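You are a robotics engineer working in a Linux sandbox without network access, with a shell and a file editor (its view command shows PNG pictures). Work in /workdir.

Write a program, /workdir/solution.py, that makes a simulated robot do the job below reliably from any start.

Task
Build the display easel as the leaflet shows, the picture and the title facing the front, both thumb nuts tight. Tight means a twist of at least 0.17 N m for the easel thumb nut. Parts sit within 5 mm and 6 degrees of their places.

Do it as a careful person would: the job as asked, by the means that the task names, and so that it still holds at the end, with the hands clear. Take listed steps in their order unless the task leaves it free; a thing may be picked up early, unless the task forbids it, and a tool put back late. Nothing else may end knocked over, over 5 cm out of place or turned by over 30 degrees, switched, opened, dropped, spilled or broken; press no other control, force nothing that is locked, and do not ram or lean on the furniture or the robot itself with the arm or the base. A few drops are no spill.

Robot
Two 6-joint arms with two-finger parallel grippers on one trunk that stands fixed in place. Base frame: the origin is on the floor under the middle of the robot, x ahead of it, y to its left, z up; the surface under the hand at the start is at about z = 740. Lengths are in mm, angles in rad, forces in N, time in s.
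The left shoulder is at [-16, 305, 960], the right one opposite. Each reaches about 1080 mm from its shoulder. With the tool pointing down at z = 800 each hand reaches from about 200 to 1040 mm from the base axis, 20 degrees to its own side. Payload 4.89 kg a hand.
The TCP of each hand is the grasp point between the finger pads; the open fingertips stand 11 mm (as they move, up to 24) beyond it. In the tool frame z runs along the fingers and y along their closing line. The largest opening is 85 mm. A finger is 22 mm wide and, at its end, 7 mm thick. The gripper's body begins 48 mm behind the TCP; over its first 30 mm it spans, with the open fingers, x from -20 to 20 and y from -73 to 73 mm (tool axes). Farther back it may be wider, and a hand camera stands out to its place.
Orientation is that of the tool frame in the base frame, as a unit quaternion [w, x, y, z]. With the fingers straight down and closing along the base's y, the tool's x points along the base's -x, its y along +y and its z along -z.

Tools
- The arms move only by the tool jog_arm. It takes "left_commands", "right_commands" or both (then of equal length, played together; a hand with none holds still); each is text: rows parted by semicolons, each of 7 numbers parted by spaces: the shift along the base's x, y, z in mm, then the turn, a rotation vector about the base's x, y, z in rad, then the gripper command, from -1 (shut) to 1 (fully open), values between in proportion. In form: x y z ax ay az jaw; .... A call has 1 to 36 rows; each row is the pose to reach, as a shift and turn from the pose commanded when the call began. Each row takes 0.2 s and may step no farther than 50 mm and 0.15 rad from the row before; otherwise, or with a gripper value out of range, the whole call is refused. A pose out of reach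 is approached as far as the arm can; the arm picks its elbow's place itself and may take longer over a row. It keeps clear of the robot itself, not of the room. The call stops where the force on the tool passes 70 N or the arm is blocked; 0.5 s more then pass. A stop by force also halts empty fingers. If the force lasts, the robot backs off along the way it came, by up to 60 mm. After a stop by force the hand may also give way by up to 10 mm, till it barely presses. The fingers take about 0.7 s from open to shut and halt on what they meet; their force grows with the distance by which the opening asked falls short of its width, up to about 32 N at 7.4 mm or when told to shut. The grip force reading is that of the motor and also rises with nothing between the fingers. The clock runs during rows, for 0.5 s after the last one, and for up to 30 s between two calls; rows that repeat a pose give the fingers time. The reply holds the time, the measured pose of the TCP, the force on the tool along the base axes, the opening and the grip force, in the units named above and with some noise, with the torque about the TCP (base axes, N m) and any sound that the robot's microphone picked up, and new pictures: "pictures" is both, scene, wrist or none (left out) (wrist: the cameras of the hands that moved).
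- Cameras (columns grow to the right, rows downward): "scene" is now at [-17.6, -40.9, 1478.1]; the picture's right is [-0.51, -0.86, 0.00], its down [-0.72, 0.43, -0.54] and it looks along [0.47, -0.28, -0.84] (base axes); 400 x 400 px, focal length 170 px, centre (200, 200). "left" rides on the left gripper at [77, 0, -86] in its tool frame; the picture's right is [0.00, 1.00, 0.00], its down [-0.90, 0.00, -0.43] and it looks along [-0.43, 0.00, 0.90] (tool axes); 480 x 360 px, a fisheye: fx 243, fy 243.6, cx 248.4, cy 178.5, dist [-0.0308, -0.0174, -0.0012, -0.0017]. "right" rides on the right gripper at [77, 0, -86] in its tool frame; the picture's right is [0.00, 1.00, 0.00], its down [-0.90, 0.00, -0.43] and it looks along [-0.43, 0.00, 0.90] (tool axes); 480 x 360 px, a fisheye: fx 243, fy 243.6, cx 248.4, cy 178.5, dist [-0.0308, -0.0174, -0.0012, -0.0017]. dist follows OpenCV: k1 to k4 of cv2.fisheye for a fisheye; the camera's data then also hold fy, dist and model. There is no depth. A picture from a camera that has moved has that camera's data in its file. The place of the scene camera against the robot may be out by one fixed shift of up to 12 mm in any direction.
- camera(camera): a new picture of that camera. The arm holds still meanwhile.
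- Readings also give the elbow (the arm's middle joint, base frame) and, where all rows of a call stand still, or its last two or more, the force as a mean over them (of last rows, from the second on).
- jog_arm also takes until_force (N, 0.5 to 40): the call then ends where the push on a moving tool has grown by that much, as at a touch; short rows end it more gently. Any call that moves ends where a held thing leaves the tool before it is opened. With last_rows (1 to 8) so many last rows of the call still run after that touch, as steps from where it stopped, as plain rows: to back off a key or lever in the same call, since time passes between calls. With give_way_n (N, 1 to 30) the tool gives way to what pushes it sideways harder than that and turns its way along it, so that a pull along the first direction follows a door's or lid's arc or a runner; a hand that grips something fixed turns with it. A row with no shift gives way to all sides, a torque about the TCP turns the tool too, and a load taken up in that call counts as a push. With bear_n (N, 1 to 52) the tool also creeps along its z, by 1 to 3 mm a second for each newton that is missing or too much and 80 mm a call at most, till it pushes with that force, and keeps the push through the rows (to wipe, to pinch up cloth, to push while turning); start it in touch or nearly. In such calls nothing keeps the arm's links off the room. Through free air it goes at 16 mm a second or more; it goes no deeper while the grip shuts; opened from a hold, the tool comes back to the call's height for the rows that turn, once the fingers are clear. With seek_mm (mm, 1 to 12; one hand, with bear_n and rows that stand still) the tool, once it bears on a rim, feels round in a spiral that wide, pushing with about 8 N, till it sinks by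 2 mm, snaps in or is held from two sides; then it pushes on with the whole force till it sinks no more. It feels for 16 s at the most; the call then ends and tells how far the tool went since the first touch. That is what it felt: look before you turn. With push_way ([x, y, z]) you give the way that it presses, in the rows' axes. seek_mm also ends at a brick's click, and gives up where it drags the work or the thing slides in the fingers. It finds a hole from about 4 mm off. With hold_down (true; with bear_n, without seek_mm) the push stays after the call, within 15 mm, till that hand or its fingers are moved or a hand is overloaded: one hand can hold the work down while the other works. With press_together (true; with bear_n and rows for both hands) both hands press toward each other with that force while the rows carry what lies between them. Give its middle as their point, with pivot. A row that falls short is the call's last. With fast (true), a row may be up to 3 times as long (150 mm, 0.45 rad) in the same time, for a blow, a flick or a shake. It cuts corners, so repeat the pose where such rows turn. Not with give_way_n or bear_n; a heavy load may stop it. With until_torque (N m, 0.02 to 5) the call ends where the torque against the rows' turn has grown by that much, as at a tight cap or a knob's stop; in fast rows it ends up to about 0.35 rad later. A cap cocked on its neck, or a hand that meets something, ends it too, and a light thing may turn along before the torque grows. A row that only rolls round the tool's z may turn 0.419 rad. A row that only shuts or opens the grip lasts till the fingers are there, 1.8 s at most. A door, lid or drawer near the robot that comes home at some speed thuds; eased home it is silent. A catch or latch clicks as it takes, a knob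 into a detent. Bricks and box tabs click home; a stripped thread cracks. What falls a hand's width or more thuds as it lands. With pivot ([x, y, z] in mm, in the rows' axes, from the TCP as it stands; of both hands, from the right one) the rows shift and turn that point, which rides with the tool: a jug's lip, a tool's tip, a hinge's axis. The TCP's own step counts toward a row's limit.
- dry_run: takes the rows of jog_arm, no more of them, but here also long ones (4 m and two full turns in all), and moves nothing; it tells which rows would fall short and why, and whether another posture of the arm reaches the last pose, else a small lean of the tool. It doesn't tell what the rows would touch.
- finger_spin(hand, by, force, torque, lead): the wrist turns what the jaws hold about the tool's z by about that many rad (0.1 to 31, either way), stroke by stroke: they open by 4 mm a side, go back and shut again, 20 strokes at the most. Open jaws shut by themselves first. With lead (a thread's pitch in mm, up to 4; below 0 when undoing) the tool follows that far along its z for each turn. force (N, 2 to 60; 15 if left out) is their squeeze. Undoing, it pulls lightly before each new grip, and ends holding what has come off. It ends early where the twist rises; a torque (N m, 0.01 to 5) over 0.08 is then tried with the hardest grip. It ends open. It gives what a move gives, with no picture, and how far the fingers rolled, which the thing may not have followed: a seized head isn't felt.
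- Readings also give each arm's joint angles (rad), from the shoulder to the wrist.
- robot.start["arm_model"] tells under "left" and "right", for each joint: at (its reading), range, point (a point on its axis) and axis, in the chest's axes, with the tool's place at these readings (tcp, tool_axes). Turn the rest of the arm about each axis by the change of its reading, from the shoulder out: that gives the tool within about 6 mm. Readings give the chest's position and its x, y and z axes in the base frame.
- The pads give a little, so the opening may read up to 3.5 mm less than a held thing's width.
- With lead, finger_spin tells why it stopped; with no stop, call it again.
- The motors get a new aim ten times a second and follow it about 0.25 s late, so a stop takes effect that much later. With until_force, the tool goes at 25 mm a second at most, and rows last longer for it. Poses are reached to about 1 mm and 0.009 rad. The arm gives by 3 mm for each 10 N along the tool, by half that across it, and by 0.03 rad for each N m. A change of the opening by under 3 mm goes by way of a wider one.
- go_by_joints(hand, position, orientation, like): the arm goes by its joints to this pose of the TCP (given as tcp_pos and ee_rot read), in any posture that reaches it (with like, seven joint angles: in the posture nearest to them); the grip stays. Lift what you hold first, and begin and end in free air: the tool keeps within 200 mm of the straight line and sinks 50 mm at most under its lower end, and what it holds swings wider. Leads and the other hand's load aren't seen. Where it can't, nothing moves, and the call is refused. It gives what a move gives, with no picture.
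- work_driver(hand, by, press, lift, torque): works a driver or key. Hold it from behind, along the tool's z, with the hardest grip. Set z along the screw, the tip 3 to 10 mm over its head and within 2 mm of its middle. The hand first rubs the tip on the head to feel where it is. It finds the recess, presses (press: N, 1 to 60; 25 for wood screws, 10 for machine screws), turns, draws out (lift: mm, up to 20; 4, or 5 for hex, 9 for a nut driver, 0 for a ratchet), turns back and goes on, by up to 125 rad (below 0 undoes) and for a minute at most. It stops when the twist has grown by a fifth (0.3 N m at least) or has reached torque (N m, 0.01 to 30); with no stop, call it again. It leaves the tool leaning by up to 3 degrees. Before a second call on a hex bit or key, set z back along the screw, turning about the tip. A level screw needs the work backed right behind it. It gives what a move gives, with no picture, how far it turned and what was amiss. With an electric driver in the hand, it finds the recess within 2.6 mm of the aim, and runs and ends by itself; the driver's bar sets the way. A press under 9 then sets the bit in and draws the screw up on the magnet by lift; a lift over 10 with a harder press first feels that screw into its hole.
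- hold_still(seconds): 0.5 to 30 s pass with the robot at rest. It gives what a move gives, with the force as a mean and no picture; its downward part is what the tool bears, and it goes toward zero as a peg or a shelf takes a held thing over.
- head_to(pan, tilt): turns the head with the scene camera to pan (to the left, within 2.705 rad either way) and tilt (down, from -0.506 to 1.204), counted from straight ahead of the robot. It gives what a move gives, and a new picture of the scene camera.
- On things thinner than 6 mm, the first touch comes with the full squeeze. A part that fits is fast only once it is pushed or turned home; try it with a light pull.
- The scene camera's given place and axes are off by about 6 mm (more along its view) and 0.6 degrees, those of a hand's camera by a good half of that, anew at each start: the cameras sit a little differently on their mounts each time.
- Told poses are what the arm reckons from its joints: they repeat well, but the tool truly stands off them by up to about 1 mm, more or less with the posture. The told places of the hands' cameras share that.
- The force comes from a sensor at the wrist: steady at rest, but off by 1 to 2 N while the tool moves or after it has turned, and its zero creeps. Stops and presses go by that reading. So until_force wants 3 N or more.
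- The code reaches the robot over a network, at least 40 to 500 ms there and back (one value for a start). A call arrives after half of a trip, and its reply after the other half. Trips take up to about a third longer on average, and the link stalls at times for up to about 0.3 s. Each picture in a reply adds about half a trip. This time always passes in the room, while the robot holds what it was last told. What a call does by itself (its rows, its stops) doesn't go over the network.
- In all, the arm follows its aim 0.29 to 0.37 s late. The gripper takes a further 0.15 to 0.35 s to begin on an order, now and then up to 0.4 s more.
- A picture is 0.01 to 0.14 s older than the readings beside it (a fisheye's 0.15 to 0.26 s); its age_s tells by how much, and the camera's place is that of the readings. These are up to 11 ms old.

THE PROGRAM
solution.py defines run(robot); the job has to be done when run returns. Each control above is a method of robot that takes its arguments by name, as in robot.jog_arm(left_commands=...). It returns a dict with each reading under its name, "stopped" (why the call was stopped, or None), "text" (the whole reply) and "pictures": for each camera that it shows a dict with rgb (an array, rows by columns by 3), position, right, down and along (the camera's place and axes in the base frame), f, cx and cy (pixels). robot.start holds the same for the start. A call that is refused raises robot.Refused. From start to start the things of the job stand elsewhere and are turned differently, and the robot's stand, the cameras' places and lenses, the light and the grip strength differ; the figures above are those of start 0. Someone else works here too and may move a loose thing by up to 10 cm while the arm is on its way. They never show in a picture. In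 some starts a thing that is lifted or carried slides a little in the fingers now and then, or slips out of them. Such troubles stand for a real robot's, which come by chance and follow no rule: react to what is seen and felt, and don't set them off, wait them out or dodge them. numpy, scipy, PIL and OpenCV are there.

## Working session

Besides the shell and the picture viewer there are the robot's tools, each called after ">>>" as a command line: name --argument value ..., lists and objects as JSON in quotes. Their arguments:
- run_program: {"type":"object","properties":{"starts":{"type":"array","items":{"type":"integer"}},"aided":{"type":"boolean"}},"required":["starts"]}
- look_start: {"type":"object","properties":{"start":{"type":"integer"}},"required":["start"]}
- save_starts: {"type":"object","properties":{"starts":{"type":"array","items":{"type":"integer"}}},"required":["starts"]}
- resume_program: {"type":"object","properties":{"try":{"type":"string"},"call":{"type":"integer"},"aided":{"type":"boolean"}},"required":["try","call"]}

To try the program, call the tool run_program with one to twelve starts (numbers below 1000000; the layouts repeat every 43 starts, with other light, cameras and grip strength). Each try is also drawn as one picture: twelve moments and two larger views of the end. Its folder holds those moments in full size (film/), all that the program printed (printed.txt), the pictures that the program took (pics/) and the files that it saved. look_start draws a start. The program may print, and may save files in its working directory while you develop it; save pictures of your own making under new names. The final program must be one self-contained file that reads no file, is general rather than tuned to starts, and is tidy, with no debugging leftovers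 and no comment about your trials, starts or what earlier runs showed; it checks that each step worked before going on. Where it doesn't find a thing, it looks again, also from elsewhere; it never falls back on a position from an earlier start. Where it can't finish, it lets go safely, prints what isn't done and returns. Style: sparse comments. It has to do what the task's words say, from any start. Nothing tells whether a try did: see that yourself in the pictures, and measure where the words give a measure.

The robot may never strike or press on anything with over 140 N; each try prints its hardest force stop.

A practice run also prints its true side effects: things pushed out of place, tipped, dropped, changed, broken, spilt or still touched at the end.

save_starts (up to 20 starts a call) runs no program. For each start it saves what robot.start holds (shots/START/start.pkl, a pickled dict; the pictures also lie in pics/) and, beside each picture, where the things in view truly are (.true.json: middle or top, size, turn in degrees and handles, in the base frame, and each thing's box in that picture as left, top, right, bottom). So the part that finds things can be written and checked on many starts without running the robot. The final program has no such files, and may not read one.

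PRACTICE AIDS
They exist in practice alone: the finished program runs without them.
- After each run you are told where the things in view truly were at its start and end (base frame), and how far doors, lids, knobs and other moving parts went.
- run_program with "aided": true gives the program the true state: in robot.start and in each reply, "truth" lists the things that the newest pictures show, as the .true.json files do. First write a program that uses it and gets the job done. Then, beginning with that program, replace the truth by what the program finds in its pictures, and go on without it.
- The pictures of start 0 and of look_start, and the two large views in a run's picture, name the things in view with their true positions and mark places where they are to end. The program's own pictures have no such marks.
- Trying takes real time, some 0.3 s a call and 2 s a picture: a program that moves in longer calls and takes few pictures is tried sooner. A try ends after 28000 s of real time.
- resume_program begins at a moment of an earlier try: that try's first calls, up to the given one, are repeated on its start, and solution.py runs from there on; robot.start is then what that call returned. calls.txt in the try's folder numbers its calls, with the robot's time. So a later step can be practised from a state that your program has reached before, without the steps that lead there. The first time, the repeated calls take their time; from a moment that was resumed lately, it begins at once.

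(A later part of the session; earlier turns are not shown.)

>>> run_program --starts '[118,119,120,121,122,123,124,125,126,127]' --aided true

```text
start 118: the program crashed; ended at 2203 s after 597 calls; force stops 0; side effects: none; picture: runs/028_start118/film.png
truly, at the start (base frame, mm): weighted easel plinth middle [644.0, -252.0, 755.0], turned 90.0 degrees; easel post middle [538.0, -88.0, 748.0], turned -90.0 degrees; tusk peg middle [530.0, -155.0, 745.0], turned 40.0 degrees; thick washer middle [536.0, -392.0, 743.0], turned -7.0 degrees; easel post middle [600.0, -30.0, 748.0], turned -89.0 degrees; tusk peg middle [397.0, -478.0, 745.0], turned 5.0 degrees; thick washer middle [401.0, -23.0, 743.0], turned 170.0 degrees; wide picture ledge middle [560.0, -460.0, 748.0], turned 178.0 degrees; display picture middle [539.0, 48.0, 796.0], turned -9.0 degrees; clamp bar middle [702.0, -532.0, 748.0], turned 179.0 degrees; head rail middle [603.0, -594.0, 746.0], turned 7.0 degrees; sloped title block middle [495.0, -237.0, 750.0], turned -82.0 degrees; easel thumb nut middle [468.0, -356.0, 747.0], turned 114.0 degrees; easel thumb nut middle [449.0, -250.0, 747.0], turned 68.0 degrees; grooved picture block middle [539.0, 48.0, 749.0], turned -9.0 degrees; easel leaflet middle [846.0, -249.0, 873.0], turned -92.0 degrees
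truly, at the end (base frame, mm): weighted easel plinth middle [643.0, -253.0, 755.0], turned -70.0 degrees; easel post middle [682.0, -333.0, 864.0], turned -71.0 degrees; tusk peg middle [679.0, -334.0, 797.0], turned -70.0 degrees; easel post middle [623.0, -167.0, 864.0], turned -71.0 degrees; tusk peg middle [619.0, -168.0, 797.0], turned -71.0 degrees; thick washer middle [623.0, -167.0, 970.0], turned 160.0 degrees; wide picture ledge middle [653.0, -250.0, 810.0], turned 110.0 degrees; display picture middle [654.0, -250.0, 862.0], turned -70.0 degrees; clamp bar middle [653.0, -250.0, 914.0], turned -70.0 degrees; head rail middle [653.0, -249.0, 961.0], turned -70.0 degrees; sloped title block middle [564.0, -261.0, 744.0], turned -85.0 degrees; easel thumb nut middle [623.0, -167.0, 986.0], turned 64.0 degrees; grooved picture block middle [539.0, 48.0, 749.0], turned -9.0 degrees; easel leaflet middle [846.0, -248.0, 873.0], turned -92.0 degrees
left post: the post slipped out of the fingers
picture: the picture slipped out of the fingers
picture: the picture is not as it was
picture: the picture is not as it was
picture: the picture is not as it was
picture: the picture is not as it was
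picture: the picture is not as it was
picture: the picture is not as it was
picture: the picture is not as it was
picture: the picture is not as it was
clamp bar: the fingers missed the clamp bar
clamp bar: the clamp bar slipped out of the fingers
title block: the title block is not as it was
title block: the title block slipped out of the fingers
time cap

start 119: the program ran to its end; ended at 2035 s after 645 calls; force stops 0; side effects: none; picture: runs/028_start119/film.png
truly, at the start (base frame, mm): weighted easel plinth middle [657.0, 145.0, 755.0], turned -63.0 degrees; easel post middle [515.0, 245.0, 748.0], turned -43.0 degrees; tusk peg middle [380.0, 109.0, 745.0], turned 114.0 degrees; thick washer middle [536.0, -7.0, 743.0], turned 47.0 degrees; easel post middle [488.0, 295.0, 748.0], turned -39.0 degrees; tusk peg middle [326.0, 228.0, 745.0], turned -136.0 degrees; thick washer middle [643.0, -93.0, 743.0], turned 12.0 degrees; wide picture ledge middle [771.0, -7.0, 748.0], turned 45.0 degrees; display picture middle [430.0, 345.0, 796.0], turned 54.0 degrees; clamp bar middle [816.0, -62.0, 748.0], turned -141.0 degrees; head rail middle [844.0, -151.0, 746.0], turned 42.0 degrees; sloped title block middle [572.0, 22.0, 750.0], turned -53.0 degrees; easel thumb nut middle [576.0, -102.0, 747.0], turned 124.0 degrees; easel thumb nut middle [612.0, -40.0, 747.0], turned -157.0 degrees; easel leaflet middle [825.0, 296.0, 873.0], turned -46.0 degrees; grooved picture block middle [430.0, 345.0, 749.0], turned 54.0 degrees
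truly, at the end (base frame, mm): weighted easel plinth middle [657.0, 145.0, 755.0], turned -63.0 degrees; easel post middle [706.0, 71.0, 864.0], turned -64.0 degrees; tusk peg middle [702.0, 69.0, 797.0], turned -64.0 degrees; easel post middle [625.0, 228.0, 864.0], turned -63.0 degrees; tusk peg middle [623.0, 226.0, 797.0], turned -63.0 degrees; thick washer middle [706.0, 71.0, 970.0], turned 24.0 degrees; wide picture ledge middle [666.0, 149.0, 810.0], turned 117.0 degrees; display picture middle [666.0, 150.0, 862.0], turned -63.0 degrees; clamp bar middle [666.0, 149.0, 914.0], turned -63.0 degrees; head rail middle [665.0, 148.0, 961.0], turned -63.0 degrees; sloped title block middle [564.0, 16.0, 750.0], turned -53.0 degrees; easel thumb nut middle [706.0, 71.0, 986.0], turned 71.0 degrees; easel thumb nut middle [744.0, 20.0, 747.0], turned -78.0 degrees
ledge: the ledge slipped out of the fingers
ledge: the ledge is not as it was
clamp bar: the clamp bar slipped out of the fingers
head rail: the head rail slipped out of the fingers
right thumb nut: the thumb nut slipped out of the fingers
left thumb nut: the thumb nut slipped out of the fingers
left thumb nut: the fingers missed the thumb nut
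left thumb nut: the fingers missed the thumb nut
left thumb nut: the fingers missed the thumb nut
left thumb nut: the fingers missed the thumb nut
left thumb nut: stopped in row 3 (left hand): the held thing left the tool; the commanded pose is now the measured one
left thumb nut: the fingers missed the thumb nut
left thumb nut: the fingers missed the thumb nut
left thumb nut: the fingers missed the thumb nut
left thumb nut: the fingers missed the thumb nut
left thumb nut: the fingers missed the thumb nut
left thumb nut: the thumb nut slipped out of the fingers
Stopped: the left thumb nut could not be put in its place. Not done: left thumb nut, top of the frame, title block.

start 120: the program ran to its end; ended at 1288 s after 380 calls; force stops 0; side effects: none; picture: runs/028_start120/film.png
truly, at the start (base frame, mm): weighted easel plinth middle [592.0, -327.0, 755.0], turned -94.0 degrees; easel post middle [534.0, -129.0, 748.0], turned -89.0 degrees; tusk peg middle [500.0, -188.0, 745.0], turned -4.0 degrees; thick washer middle [428.0, -563.0, 743.0], turned -74.0 degrees; easel post middle [624.0, -55.0, 748.0], turned -89.0 degrees; tusk peg middle [401.0, -205.0, 745.0], turned 35.0 degrees; thick washer middle [378.0, -261.0, 743.0], turned -53.0 degrees; wide picture ledge middle [540.0, -500.0, 748.0], turned 0.0 degrees; display picture middle [455.0, 6.0, 796.0], turned 3.0 degrees; clamp bar middle [603.0, -574.0, 748.0], turned 2.0 degrees; head rail middle [512.0, -643.0, 746.0], turned -5.0 degrees; sloped title block middle [447.0, -331.0, 750.0], turned -57.0 degrees; easel thumb nut middle [390.0, -398.0, 747.0], turned -174.0 degrees; easel thumb nut middle [468.0, -445.0, 747.0], turned -96.0 degrees; grooved picture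 block middle [455.0, 6.0, 749.0], turned 3.0 degrees; easel leaflet middle [795.0, -311.0, 873.0], turned -88.0 degrees
truly, at the end (base frame, mm): weighted easel plinth middle [592.0, -327.0, 755.0], turned -94.0 degrees; easel post middle [595.0, -416.0, 864.0], turned -95.0 degrees; tusk peg middle [591.0, -416.0, 797.0], turned -95.0 degrees; thick washer middle [609.0, -241.0, 970.0], turned -26.0 degrees; easel post middle [609.0, -240.0, 864.0], turned 85.0 degrees; thick washer middle [595.0, -416.0, 970.0], turned -58.0 degrees; wide picture ledge middle [602.0, -328.0, 810.0], turned -95.0 degrees; display picture middle [602.0, -327.0, 862.0], turned -95.0 degrees; clamp bar middle [602.0, -328.0, 914.0], turned 85.0 degrees; head rail middle [603.0, -328.0, 961.0], turned 85.0 degrees; sloped title block middle [556.0, -325.0, 776.0], turned -95.0 degrees; easel thumb nut middle [609.0, -241.0, 986.0], turned 84.0 degrees; easel thumb nut middle [595.0, -416.0, 986.0], turned -141.0 degrees
left post: the post slipped out of the fingers
right peg: the peg slipped out of the fingers
ledge: the ledge slipped out of the fingers
head rail: the head rail slipped out of the fingers
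left thumb nut: the thumb nut slipped out of the fingers
The easel is built.

start 121: the program ran to its end; ended at 1072 s after 373 calls; force stops 0; side effects: none; picture: runs/028_start121/film.png
truly, at the start (base frame, mm): weighted easel plinth middle [700.0, -333.0, 755.0], turned -91.0 degrees; easel post middle [632.0, -158.0, 748.0], turned -86.0 degrees; tusk peg middle [459.0, -146.0, 745.0], turned 153.0 degrees; thick washer middle [549.0, -243.0, 743.0], turned 179.0 degrees; easel post middle [616.0, -100.0, 748.0], turned -90.0 degrees; tusk peg middle [531.0, -41.0, 745.0], turned 8.0 degrees; thick washer middle [573.0, -52.0, 743.0], turned 77.0 degrees; wide picture ledge middle [540.0, -498.0, 748.0], turned -2.0 degrees; display picture middle [756.0, -29.0, 796.0], turned -13.0 degrees; clamp bar middle [584.0, -568.0, 748.0], turned 0.0 degrees; head rail middle [754.0, -643.0, 746.0], turned -7.0 degrees; sloped title block middle [562.0, -320.0, 750.0], turned -70.0 degrees; easel thumb nut middle [479.0, -304.0, 747.0], turned 136.0 degrees; easel thumb nut middle [587.0, -431.0, 747.0], turned -48.0 degrees; grooved picture block middle [756.0, -29.0, 749.0], turned -13.0 degrees
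truly, at the end (base frame, mm): weighted easel plinth middle [700.0, -333.0, 755.0], turned -91.0 degrees; easel post middle [709.0, -421.0, 864.0], turned -91.0 degrees; tusk peg middle [706.0, -421.0, 797.0], turned -91.0 degrees; thick washer middle [708.0, -421.0, 970.0], turned 150.0 degrees; easel post middle [711.0, -245.0, 864.0], turned -91.0 degrees; tusk peg middle [708.0, -245.0, 797.0], turned -91.0 degrees; thick washer middle [711.0, -245.0, 970.0], turned 176.0 degrees; wide picture ledge middle [709.0, -333.0, 810.0], turned -91.0 degrees; display picture middle [709.0, -332.0, 862.0], turned -91.0 degrees; clamp bar middle [710.0, -333.0, 914.0], turned -91.0 degrees; head rail middle [710.0, -333.0, 961.0], turned -91.0 degrees; sloped title block middle [664.0, -332.0, 776.0], turned -91.0 degrees; easel thumb nut middle [709.0, -421.0, 986.0], turned 68.0 degrees; easel thumb nut middle [711.0, -245.0, 986.0], turned -92.0 degrees
left peg: the peg slipped out of the fingers
left peg: the fingers missed the peg
clamp bar: the clamp bar slipped out of the fingers
left washer: the washer slipped out of the fingers
title block: the title block slipped out of the fingers
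title block: the title block did not sit right
The easel is built.

start 122: the program ran to its end; ended at 1457 s after 275 calls; force stops 0; side effects: de picture on the floor; picture: runs/028_start122/film.png
truly, at the start (base frame, mm): weighted easel plinth middle [687.0, 172.0, 755.0], turned -55.0 degrees; easel post middle [527.0, 243.0, 748.0], turned -43.0 degrees; tusk peg middle [403.0, 78.0, 745.0], turned -22.0 degrees; thick washer middle [537.0, -70.0, 743.0], turned -120.0 degrees; easel post middle [507.0, 281.0, 748.0], turned -42.0 degrees; tusk peg middle [556.0, 109.0, 745.0], turned -157.0 degrees; thick washer middle [505.0, 165.0, 743.0], turned -144.0 degrees; wide picture ledge middle [730.0, -50.0, 748.0], turned 36.0 degrees; display picture middle [377.0, 302.0, 796.0], turned 14.0 degrees; clamp bar middle [833.0, -59.0, 748.0], turned 39.0 degrees; head rail middle [853.0, -137.0, 746.0], turned 39.0 degrees; sloped title block middle [543.0, 34.0, 750.0], turned -8.0 degrees; easel thumb nut middle [617.0, 49.0, 747.0], turned 118.0 degrees; easel thumb nut middle [623.0, -19.0, 747.0], turned 92.0 degrees; grooved picture block middle [377.0, 302.0, 749.0], turned 14.0 degrees; easel leaflet middle [783.0, 346.0, 873.0], turned -44.0 degrees
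truly, at the end (base frame, mm): weighted easel plinth middle [687.0, 172.0, 755.0], turned -55.0 degrees; easel post middle [646.0, 250.0, 864.0], turned -55.0 degrees; tusk peg middle [643.0, 248.0, 797.0], turned -55.0 degrees; thick washer middle [537.0, -70.0, 743.0], turned -120.0 degrees; easel post middle [746.0, 105.0, 864.0], turned -55.0 degrees; tusk peg middle [743.0, 103.0, 797.0], turned -55.0 degrees; thick washer middle [505.0, 165.0, 743.0], turned -144.0 degrees; wide picture ledge middle [697.0, 177.0, 810.0], turned 125.0 degrees; display picture middle [298.0, 495.0, 8.0], turned 122.0 degrees; clamp bar middle [833.0, -59.0, 748.0], turned 39.0 degrees; head rail middle [853.0, -137.0, 746.0], turned 39.0 degrees; sloped title block middle [543.0, 34.0, 750.0], turned -8.0 degrees; easel thumb nut middle [617.0, 49.0, 747.0], turned 118.0 degrees; easel thumb nut middle [623.0, -19.0, 747.0], turned 92.0 degrees
left post: the post slipped out of the fingers
picture: the picture slipped out of the fingers
picture: the picture is not to be seen
picture: the picture is not to be seen
picture: the picture is not to be seen
picture: the picture is not to be seen
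picture: the picture is not to be seen
picture: the picture is not to be seen
picture: the picture is not to be seen
picture: the picture is not to be seen
picture: the picture is not to be seen
picture: the picture is not to be seen
picture: the picture is not to be seen
Stopped: the picture could not be put in its place. Not done: picture, clamp bar, head rail, right washer, left washer, right thumb nut, left thumb nut, top of the frame, title block.

start 123: the program ran to its end; ended at 1063 s after 368 calls; force stops 0; side effects: none; picture: runs/028_start123/film.png
truly, at the start (base frame, mm): weighted easel plinth middle [690.0, 54.0, 755.0], turned -47.0 degrees; easel post middle [553.0, 134.0, 748.0], turned -49.0 degrees; tusk peg middle [369.0, 200.0, 745.0], turned -33.0 degrees; thick washer middle [644.0, -114.0, 743.0], turned 136.0 degrees; easel post middle [523.0, 179.0, 748.0], turned -48.0 degrees; tusk peg middle [537.0, 49.0, 745.0], turned -34.0 degrees; thick washer middle [448.0, -43.0, 743.0], turned -51.0 degrees; wide picture ledge middle [800.0, -139.0, 748.0], turned 31.0 degrees; display picture middle [474.0, 223.0, 796.0], turned 43.0 degrees; clamp bar middle [842.0, -214.0, 748.0], turned -134.0 degrees; head rail middle [664.0, -269.0, 746.0], turned -37.0 degrees; sloped title block middle [569.0, -47.0, 750.0], turned -38.0 degrees; easel thumb nut middle [642.0, -168.0, 747.0], turned 135.0 degrees; easel thumb nut middle [682.0, -146.0, 747.0], turned -131.0 degrees; easel leaflet middle [829.0, 210.0, 873.0], turned -44.0 degrees; grooved picture block middle [474.0, 223.0, 749.0], turned 43.0 degrees
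truly, at the end (base frame, mm): weighted easel plinth middle [690.0, 54.0, 755.0], turned -47.0 degrees; easel post middle [757.0, -3.0, 864.0], turned -48.0 degrees; tusk peg middle [634.0, 123.0, 797.0], turned -48.0 degrees; thick washer middle [638.0, 125.0, 970.0], turned -145.0 degrees; easel post middle [637.0, 125.0, 864.0], turned -48.0 degrees; tusk peg middle [755.0, -6.0, 797.0], turned -47.0 degrees; thick washer middle [758.0, -3.0, 970.0], turned -25.0 degrees; wide picture ledge middle [697.0, 61.0, 810.0], turned -47.0 degrees; display picture middle [697.0, 60.0, 862.0], turned -47.0 degrees; clamp bar middle [697.0, 60.0, 914.0], turned -47.0 degrees; head rail middle [697.0, 62.0, 961.0], turned 133.0 degrees; sloped title block middle [663.0, 29.0, 776.0], turned -47.0 degrees; easel thumb nut middle [757.0, -3.0, 986.0], turned 154.0 degrees; easel thumb nut middle [637.0, 125.0, 986.0], turned -169.0 degrees
ledge: the ledge slipped out of the fingers
clamp bar: the clamp bar slipped out of the fingers
head rail: the head rail slipped out of the fingers
right thumb nut: the thumb nut slipped out of the fingers
The easel is built.

start 124: the program ran to its end; ended at 1210 s after 262 calls; force stops 1, the hardest at 70 N; side effects: none; picture: runs/028_start124/film.png
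truly, at the start (base frame, mm): weighted easel plinth middle [506.0, -287.0, 755.0], turned -87.0 degrees; easel post middle [491.0, -137.0, 748.0], turned -89.0 degrees; tusk peg middle [338.0, -200.0, 745.0], turned -34.0 degrees; thick washer middle [514.0, -452.0, 743.0], turned 108.0 degrees; easel post middle [500.0, -86.0, 748.0], turned -86.0 degrees; tusk peg middle [331.0, -398.0, 745.0], turned 178.0 degrees; thick washer middle [308.0, -82.0, 743.0], turned 145.0 degrees; wide picture ledge middle [505.0, -521.0, 748.0], turned 0.0 degrees; display picture middle [419.0, 7.0, 796.0], turned 4.0 degrees; clamp bar middle [356.0, -585.0, 748.0], turned 177.0 degrees; head rail middle [439.0, -659.0, 746.0], turned -13.0 degrees; sloped title block middle [397.0, -232.0, 750.0], turned -89.0 degrees; easel thumb nut middle [352.0, -294.0, 747.0], turned -161.0 degrees; easel thumb nut middle [408.0, -352.0, 747.0], turned 20.0 degrees; grooved picture block middle [419.0, 7.0, 749.0], turned 4.0 degrees; easel leaflet middle [744.0, -315.0, 873.0], turned -90.0 degrees
truly, at the end (base frame, mm): weighted easel plinth middle [532.0, -288.0, 755.0], turned -87.0 degrees; easel post middle [648.0, -126.0, 823.0], turned -170.0 degrees; tusk peg middle [338.0, -200.0, 745.0], turned -34.0 degrees; thick washer middle [453.0, -373.0, 743.0], turned 107.0 degrees; easel post middle [546.0, -375.0, 864.0], turned -87.0 degrees; tusk peg middle [331.0, -398.0, 745.0], turned 178.0 degrees; thick washer middle [308.0, -82.0, 743.0], turned 145.0 degrees; wide picture ledge middle [379.0, -471.0, 748.0], turned 20.0 degrees; display picture middle [419.0, 7.0, 796.0], turned 4.0 degrees; clamp bar middle [356.0, -585.0, 748.0], turned 177.0 degrees; head rail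 middle [439.0, -659.0, 746.0], turned -13.0 degrees; sloped title block middle [397.0, -232.0, 750.0], turned -89.0 degrees; easel thumb nut middle [352.0, -294.0, 747.0], turned -161.0 degrees; easel thumb nut middle [408.0, -352.0, 747.0], turned 20.0 degrees
left post: the post slipped out of the fingers
left post: there is no way to take hold of the post
left post: there is no way to take hold of the post
left post: the post is not to be seen
left post: there is no way to take hold of the post
left post: the post is not to be seen
left post: there is no way to take hold of the post
left post: the post is not to be seen
left post: the post is not to be seen
left post: the post is not to be seen
left post: the post is not to be seen
left post: the post is not to be seen
Stopped: the left post could not be put in its place. Not done: left post, right peg, left peg, ledge, picture, clamp bar, head rail, right washer, left washer, right thumb nut, left thumb nut, top of the frame, title block.

start 125: the program ran to its end; ended at 1121 s after 361 calls; force stops 0; side effects: none; picture: runs/028_start125/film.png
truly, at the start (base frame, mm): weighted easel plinth middle [519.0, -374.0, 755.0], turned -88.0 degrees; easel post middle [410.0, -195.0, 748.0], turned -88.0 degrees; tusk peg middle [414.0, -322.0, 745.0], turned 88.0 degrees; thick washer middle [612.0, -367.0, 743.0], turned 117.0 degrees; easel post middle [487.0, -151.0, 748.0], turned -89.0 degrees; tusk peg middle [307.0, -565.0, 745.0], turned 113.0 degrees; thick washer middle [401.0, -261.0, 743.0], turned 1.0 degrees; wide picture ledge middle [461.0, -534.0, 748.0], turned -2.0 degrees; display picture middle [395.0, -91.0, 796.0], turned 5.0 degrees; clamp bar middle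 [532.0, -628.0, 748.0], turned 2.0 degrees; head rail middle [519.0, -711.0, 746.0], turned -1.0 degrees; sloped title block middle [409.0, -413.0, 750.0], turned -117.0 degrees; easel thumb nut middle [319.0, -501.0, 747.0], turned 55.0 degrees; easel thumb nut middle [407.0, -475.0, 747.0], turned -176.0 degrees; grooved picture block middle [395.0, -91.0, 749.0], turned 5.0 degrees; easel leaflet middle [747.0, -294.0, 873.0], turned -89.0 degrees
truly, at the end (base frame, mm): weighted easel plinth middle [543.0, -325.0, 755.0], turned -108.0 degrees; easel post middle [526.0, -412.0, 864.0], turned -108.0 degrees; tusk peg middle [577.0, -243.0, 797.0], turned -108.0 degrees; thick washer middle [580.0, -244.0, 970.0], turned 139.0 degrees; easel post middle [580.0, -244.0, 864.0], turned -109.0 degrees; tusk peg middle [523.0, -411.0, 797.0], turned -107.0 degrees; thick washer middle [526.0, -411.0, 970.0], turned -74.0 degrees; wide picture ledge middle [553.0, -328.0, 810.0], turned 72.0 degrees; display picture middle [552.0, -328.0, 862.0], turned -108.0 degrees; clamp bar middle [553.0, -328.0, 914.0], turned 72.0 degrees; head rail middle [553.0, -329.0, 961.0], turned 72.0 degrees; sloped title block middle [509.0, -314.0, 776.0], turned -108.0 degrees; easel thumb nut middle [580.0, -244.0, 986.0], turned -4.0 degrees; easel thumb nut middle [526.0, -411.0, 986.0], turned 161.0 degrees
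left peg: the peg slipped out of the fingers
clamp bar: the clamp bar slipped out of the fingers
right washer: the washer slipped out of the fingers
title block: the title block slipped out of the fingers
The easel is built.

start 126: the program ran to its end; ended at 1572 s after 434 calls; force stops 0; side effects: none; picture: runs/028_start126/film.png
truly, at the start (base frame, mm): weighted easel plinth middle [659.0, -19.0, 755.0], turned -43.0 degrees; easel post middle [497.0, 95.0, 748.0], turned -44.0 degrees; tusk peg middle [367.0, 119.0, 745.0], turned -6.0 degrees; thick washer middle [488.0, 31.0, 743.0], turned -125.0 degrees; easel post middle [469.0, 128.0, 748.0], turned -46.0 degrees; tusk peg middle [778.0, 4.0, 745.0], turned 15.0 degrees; thick washer middle [430.0, 163.0, 743.0], turned -14.0 degrees; wide picture ledge middle [734.0, -215.0, 748.0], turned 46.0 degrees; display picture middle [525.0, 274.0, 796.0], turned 51.0 degrees; clamp bar middle [753.0, -291.0, 748.0], turned -136.0 degrees; head rail middle [855.0, -274.0, 746.0], turned 51.0 degrees; sloped title block middle [566.0, -109.0, 750.0], turned -18.0 degrees; easel thumb nut middle [498.0, -146.0, 747.0], turned -180.0 degrees; easel thumb nut middle [595.0, -181.0, 747.0], turned 119.0 degrees; easel leaflet middle [819.0, 162.0, 873.0], turned -45.0 degrees; grooved picture block middle [525.0, 274.0, 749.0], turned 51.0 degrees
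truly, at the end (base frame, mm): weighted easel plinth middle [659.0, -19.0, 755.0], turned -43.0 degrees; easel post middle [602.0, 49.0, 864.0], turned 137.0 degrees; tusk peg middle [728.0, -74.0, 797.0], turned -43.0 degrees; thick washer middle [454.0, 67.0, 743.0], turned -128.0 degrees; easel post middle [730.0, -72.0, 864.0], turned -43.0 degrees; tusk peg middle [600.0, 46.0, 797.0], turned -43.0 degrees; thick washer middle [467.0, -50.0, 743.0], turned -6.0 degrees; wide picture ledge middle [665.0, -11.0, 810.0], turned -43.0 degrees; display picture middle [666.0, -11.0, 862.0], turned -43.0 degrees; clamp bar middle [633.0, -42.0, 778.0], turned 136.0 degrees; head rail middle [855.0, -274.0, 746.0], turned 51.0 degrees; sloped title block middle [548.0, -126.0, 750.0], turned -38.0 degrees; easel thumb nut middle [498.0, -146.0, 747.0], turned -180.0 degrees; easel thumb nut middle [595.0, -181.0, 747.0], turned 119.0 degrees
right post: the post is not as it was
right post: the post slipped out of the fingers
right post: the post slipped out of the fingers
picture: the picture slipped out of the fingers
clamp bar: the clamp bar slipped out of the fingers
clamp bar: there is no way to take hold of the clamp bar
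clamp bar: there is no way to take hold of the clamp bar
clamp bar: there is no way to take hold of the clamp bar
clamp bar: there is no way to take hold of the clamp bar
clamp bar: there is no way to take hold of the clamp bar
clamp bar: there is no way to take hold of the clamp bar
clamp bar: there is no way to take hold of the clamp bar
clamp bar: there is no way to take hold of the clamp bar
clamp bar: there is no way to take hold of the clamp bar
clamp bar: there is no way to take hold of the clamp bar
clamp bar: there is no way to take hold of the clamp bar
Stopped: the clamp bar could not be put in its place. Not done: clamp bar, head rail, right washer, left washer, right thumb nut, left thumb nut, top of the frame, title block.

start 127: the program ran to its end; ended at 1211 s after 382 calls; force stops 0; side effects: none; picture: runs/028_start127/film.png
truly, at the start (base frame, mm): weighted easel plinth middle [661.0, 127.0, 755.0], turned -40.0 degrees; easel post middle [503.0, 197.0, 748.0], turned -44.0 degrees; tusk peg middle [460.0, 78.0, 745.0], turned -112.0 degrees; thick washer middle [616.0, -128.0, 743.0], turned -178.0 degrees; easel post middle [489.0, 264.0, 748.0], turned -50.0 degrees; tusk peg middle [488.0, -26.0, 745.0], turned 18.0 degrees; thick washer middle [728.0, 207.0, 743.0], turned 28.0 degrees; wide picture ledge middle [749.0, -22.0, 748.0], turned 41.0 degrees; display picture middle [491.0, 408.0, 796.0], turned 66.0 degrees; clamp bar middle [839.0, -31.0, 748.0], turned 45.0 degrees; head rail middle [921.0, -60.0, 746.0], turned 42.0 degrees; sloped title block middle [530.0, 90.0, 750.0], turned -55.0 degrees; easel thumb nut middle [565.0, -35.0, 747.0], turned 80.0 degrees; easel thumb nut middle [644.0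, 5.0, 747.0], turned 62.0 degrees; easel leaflet middle [824.0, 308.0, 873.0], turned -45.0 degrees; grooved picture block middle [491.0, 408.0, 749.0], turned 66.0 degrees
truly, at the end (base frame, mm): weighted easel plinth middle [683.0, 148.0, 755.0], turned -43.0 degrees; easel post middle [754.0, 96.0, 864.0], turned -43.0 degrees; tusk peg middle [752.0, 93.0, 797.0], turned -43.0 degrees; thick washer middle [754.0, 95.0, 970.0], turned -86.0 degrees; easel post middle [625.0, 215.0, 864.0], turned -44.0 degrees; tusk peg middle [623.0, 213.0, 797.0], turned -43.0 degrees; wide picture ledge middle [690.0, 155.0, 810.0], turned -43.0 degrees; display picture middle [690.0, 156.0, 862.0], turned -43.0 degrees; clamp bar middle [690.0, 155.0, 914.0], turned -43.0 degrees; head rail middle [689.0, 155.0, 961.0], turned 137.0 degrees; sloped title block middle [659.0, 122.0, 776.0], turned -43.0 degrees; easel thumb nut middle [625.0, 215.0, 986.0], turned 12.0 degrees
small parts: the hand met something on its way down
ledge: the ledge slipped out of the fingers
clamp bar: the clamp bar slipped out of the fingers
clamp bar: the clamp bar slipped out of the fingers
head rail: the head rail slipped out of the fingers
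left thumb nut: the thumb nut slipped out of the fingers
The easel is built.
```

```bash
cd /workdir; G='TROUBLE|SLID|SLIP|FORCED|fallen|turn_over|stand_up|missed |rearr|confirm|shut|STOP'; echo 118; sed -n '/== 5 pic/,/== 6/p' runs/028_start118/log.txt | grep -E "$G" | cut -c1-140 | head -24; echo 119;  sed -n '/== 11 /,$p' runs/028_start119/log.txt | grep -E "$G" | cut -c1-140 | head -24; echo 127; sed -n '/== -1 /,/== 0/p' runs/028_start127/log.txt | cut -c1-140
```

```text
118
confirm #158 picture [ 0.4 -1.6  0.1] 0.88 106 q 0.79/52 true[-0.4 -0.1  0.1] y0 t0
 shut #161 r [523.3  51.  846.1] w 16.0 F [0.0, -0.2, 0.4] M [0.06, 0.01, 0.0]
FORCED picture [ 616.1  -62.3 1016.4] [-188.5   39.3  277.1]
TROUBLE the picture slipped out of the fingers #164
fallen picture [553.1 -66.4 748.5] [-0.  1. -0.] 0.68 true[-0.2 -0.5 -0.4] y0 t90
fallen picture [553.4 -66.5 747.8] [-0.  1.  0.] 0.70 true[-0.5  0.2 -0.4] y0 t90
confirm #176 picture [ 0.2 -0.1  0.2] 0.96 267 q 0.87/153 true[-0.7  0.  -0.4] y0 t90
rearrange picture right slide [-0. -0.  0.] [ 0.3 -0.1 20. ]
confirm #178 picture [-0.1  0.1 -0.3] 0.90 348 q 0.77/165 true[-0.6  0.3 -0.3] y0 t90
confirm #184 picture [ 1.4 -8.8  0. ] 0.17 248 q 0.14/-39 true[-1.8 -0.  -8.5] y-19 t90
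fallen picture [552.5 -66.9 748.2] [-0.  1.  0.] 0.75 true[ 0.5 -0.2 -0.1] y-0 t90
fallen picture [552.7 -67.  747.7] [-0.  1.  0.] 0.75 true[ 0.3  0.3 -0.1] y-0 t90
TROUBLE the picture is not as it was #193
confirm #194 picture [ 0.2 -0.2  0.3] 0.94 264 q 0.88/152 true[ 0.1  0.  -0.2] y-0 t90
rearrange picture right slide [-0. -0.  0.] [ 0. -0. 40.]
confirm #196 picture [-0.2  0.4 -0.1] 0.85 348 q 0.79/171 true[0.4 0.2 0.1] y-0 t90
confirm #202 picture [ 0.1 -0.5 -0. ] 0.08 248 q 0.07/-56 true[ 1.2  0.  -5.6] y-32 t90
fallen picture [551.3 -62.  748.4] [-0.  1. -0.] 0.71 true[ 0.7 -0.4 -0.2] y0 t90
fallen picture [551.6 -62.3 747.7] [-0.  1.  0.] 0.75 true[ 0.3  0.3 -0.4] y0 t90
TROUBLE the picture is not as it was #211
fallen picture [551.4 -62.  748.2] [-0.  1.  0.] 0.77 true[ 0.6 -0.2 -0.2] y0 t90
fallen picture [551.6 -62.1 747.8] [-0.  1.  0.] 0.74 true[ 0.4  0.2 -0.2] y0 t90
confirm #222 picture [-0.2 -0.2  0.3] 0.93 251 q 0.86/140 true[ 0.6 -0.  -0.5] y0 t90
rearrange picture right slide [-0. -0. -0.] [ 0. -0. 20.]
119
rearrange thumb nut right carry [-106.1   -0.1    0.1] [-0. -0. -0.]
confirm #366 thumb nut [ 0.5 -0.1 -0. ] 0.96 39 q 0.90/24 true[-0.7  0.   0.1] y-84 t0
 shut #370 r [723.5 -80.3 765. ] w 24.4 F [0.9, -0.5, 0.1] M [0.07, 0.14, 0.03]
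confirm #379 thumb nut [-0.5  0.1 -0. ] 0.99 43 q 0.92/26 true[0.2 0.8 0. ] y-84 t0
 shut #383 l [616.7 -80.3 766. ] w 24.8 F [-0.7, 0.7, -0.3] M [-0.09, -0.1, -0.01]
 STOP #385 l [605.9  81.9 973.8] w 0.0 F [0.0, 1.3, -1.4] M [-0.2, -0.07, -0.04] stopped in row 11 (left hand): the held thing left the tool
TROUBLE the thumb nut slipped out of the fingers #386
fallen thumb nut [707.1  -3.1 746.7] [-0.  0. -1.] 0.63 true[-0.2 -1.4 -0.3] y-69 t180
fallen thumb nut [707.5  -2.7 747. ] [ 0.  0. -1.] 0.70 true[-0.1 -0.8 -0. ] y-69 t180
turn_over thumb nut right [ 0.  0. -1.] [-0.  1. -0.] [ 17.8 -53.    5.3]
confirm #399 thumb nut [-0.3  0.4 -0. ] 0.90 42 q 0.78/20 true[ 0.3 -0.7 -0. ] y-69 t180
 shut #402 r [687.4 -21.3 762.6] w 0.0 F [-0.1, -0.1, 0.8] M [-0.05, 0.06, -0.02]
 missed 0.2968933104753377 13.472853239094379
TROUBLE the fingers missed the thumb nut #404
fallen thumb nut [710.    1.  746.7] [-0.  0. -1.] 0.67 
fallen thumb nut [710.1   1.5 746.9] [ 0.  0. -1.] 0.71 
turn_over thumb nut left [ 0.  0. -1.] [ 0.  1. -0.] [53.  17.8  5.4]
confirm #418 thumb nut [ 0.1  0.3 -0. ] 0.84 45 q 0.76/21 
 shut #422 l [690.7 -18.  762.2] w 0.0 F [0.0, 0.1, -0.6] M [0.05, -0.04, -0.01]
 missed 0.25219826459181194 11.895403025882684
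TROUBLE the fingers missed the thumb nut #424
fallen thumb nut [714.8   5.4 746.8] [-0.  0. -1.] 0.67 true[-0.3 -0.6 -0.2] y-69 t180
fallen thumb nut [715.1   5.8 747.1] [ 0.  0. -1.] 0.73 true[-0.3 -0.1  0.1] y-69 t180
turn_over thumb nut left [ 0.  0. -1.] [ 0.  1. -0.] [ 35.4 -35.3   5.3]
127
== -1 small parts call 8 t 42.7
rearrange washer left carry [-106.2  105.9    0.1] [-0. -0.  0.]
confirm #9 washer [ 0.7  0.7 -0. ] 0.86 32 q 0.81/16 true[0.7 0.1 0.2] y73 t0
TROUBLE the hand met something on its way down #11
stock (15, 'MISS', [], 'FALSE', [])
rearrange washer left carry [-88.5  88.2   0.1] [-0. -0. -0.]
confirm #18 washer [ 0.1  0.1 -0. ] 0.93 29 q 0.87/17 true[0.4 0.2 0.1] y73 t0
 shut #22 l [728.  207.5 764.8] w 20.4 F [-0.4, 0.0, 0.2] M [-0.01, -0.06, 0.0]
 inhand #23 SLID [-1.6 -0.   2. ] 0.1 s36 q 0.73 0.76 0.89 true[ 1.2 -0.8  2.2] y67 t1
 down #26 l [638.6 295.4 764.7] w 20.4 F [0.0, -0.3, 1.0] M [0.04, -0.03, 0.0] stopped in row 17 (left hand): touch
== 0 right post call 28 t 103.6
```

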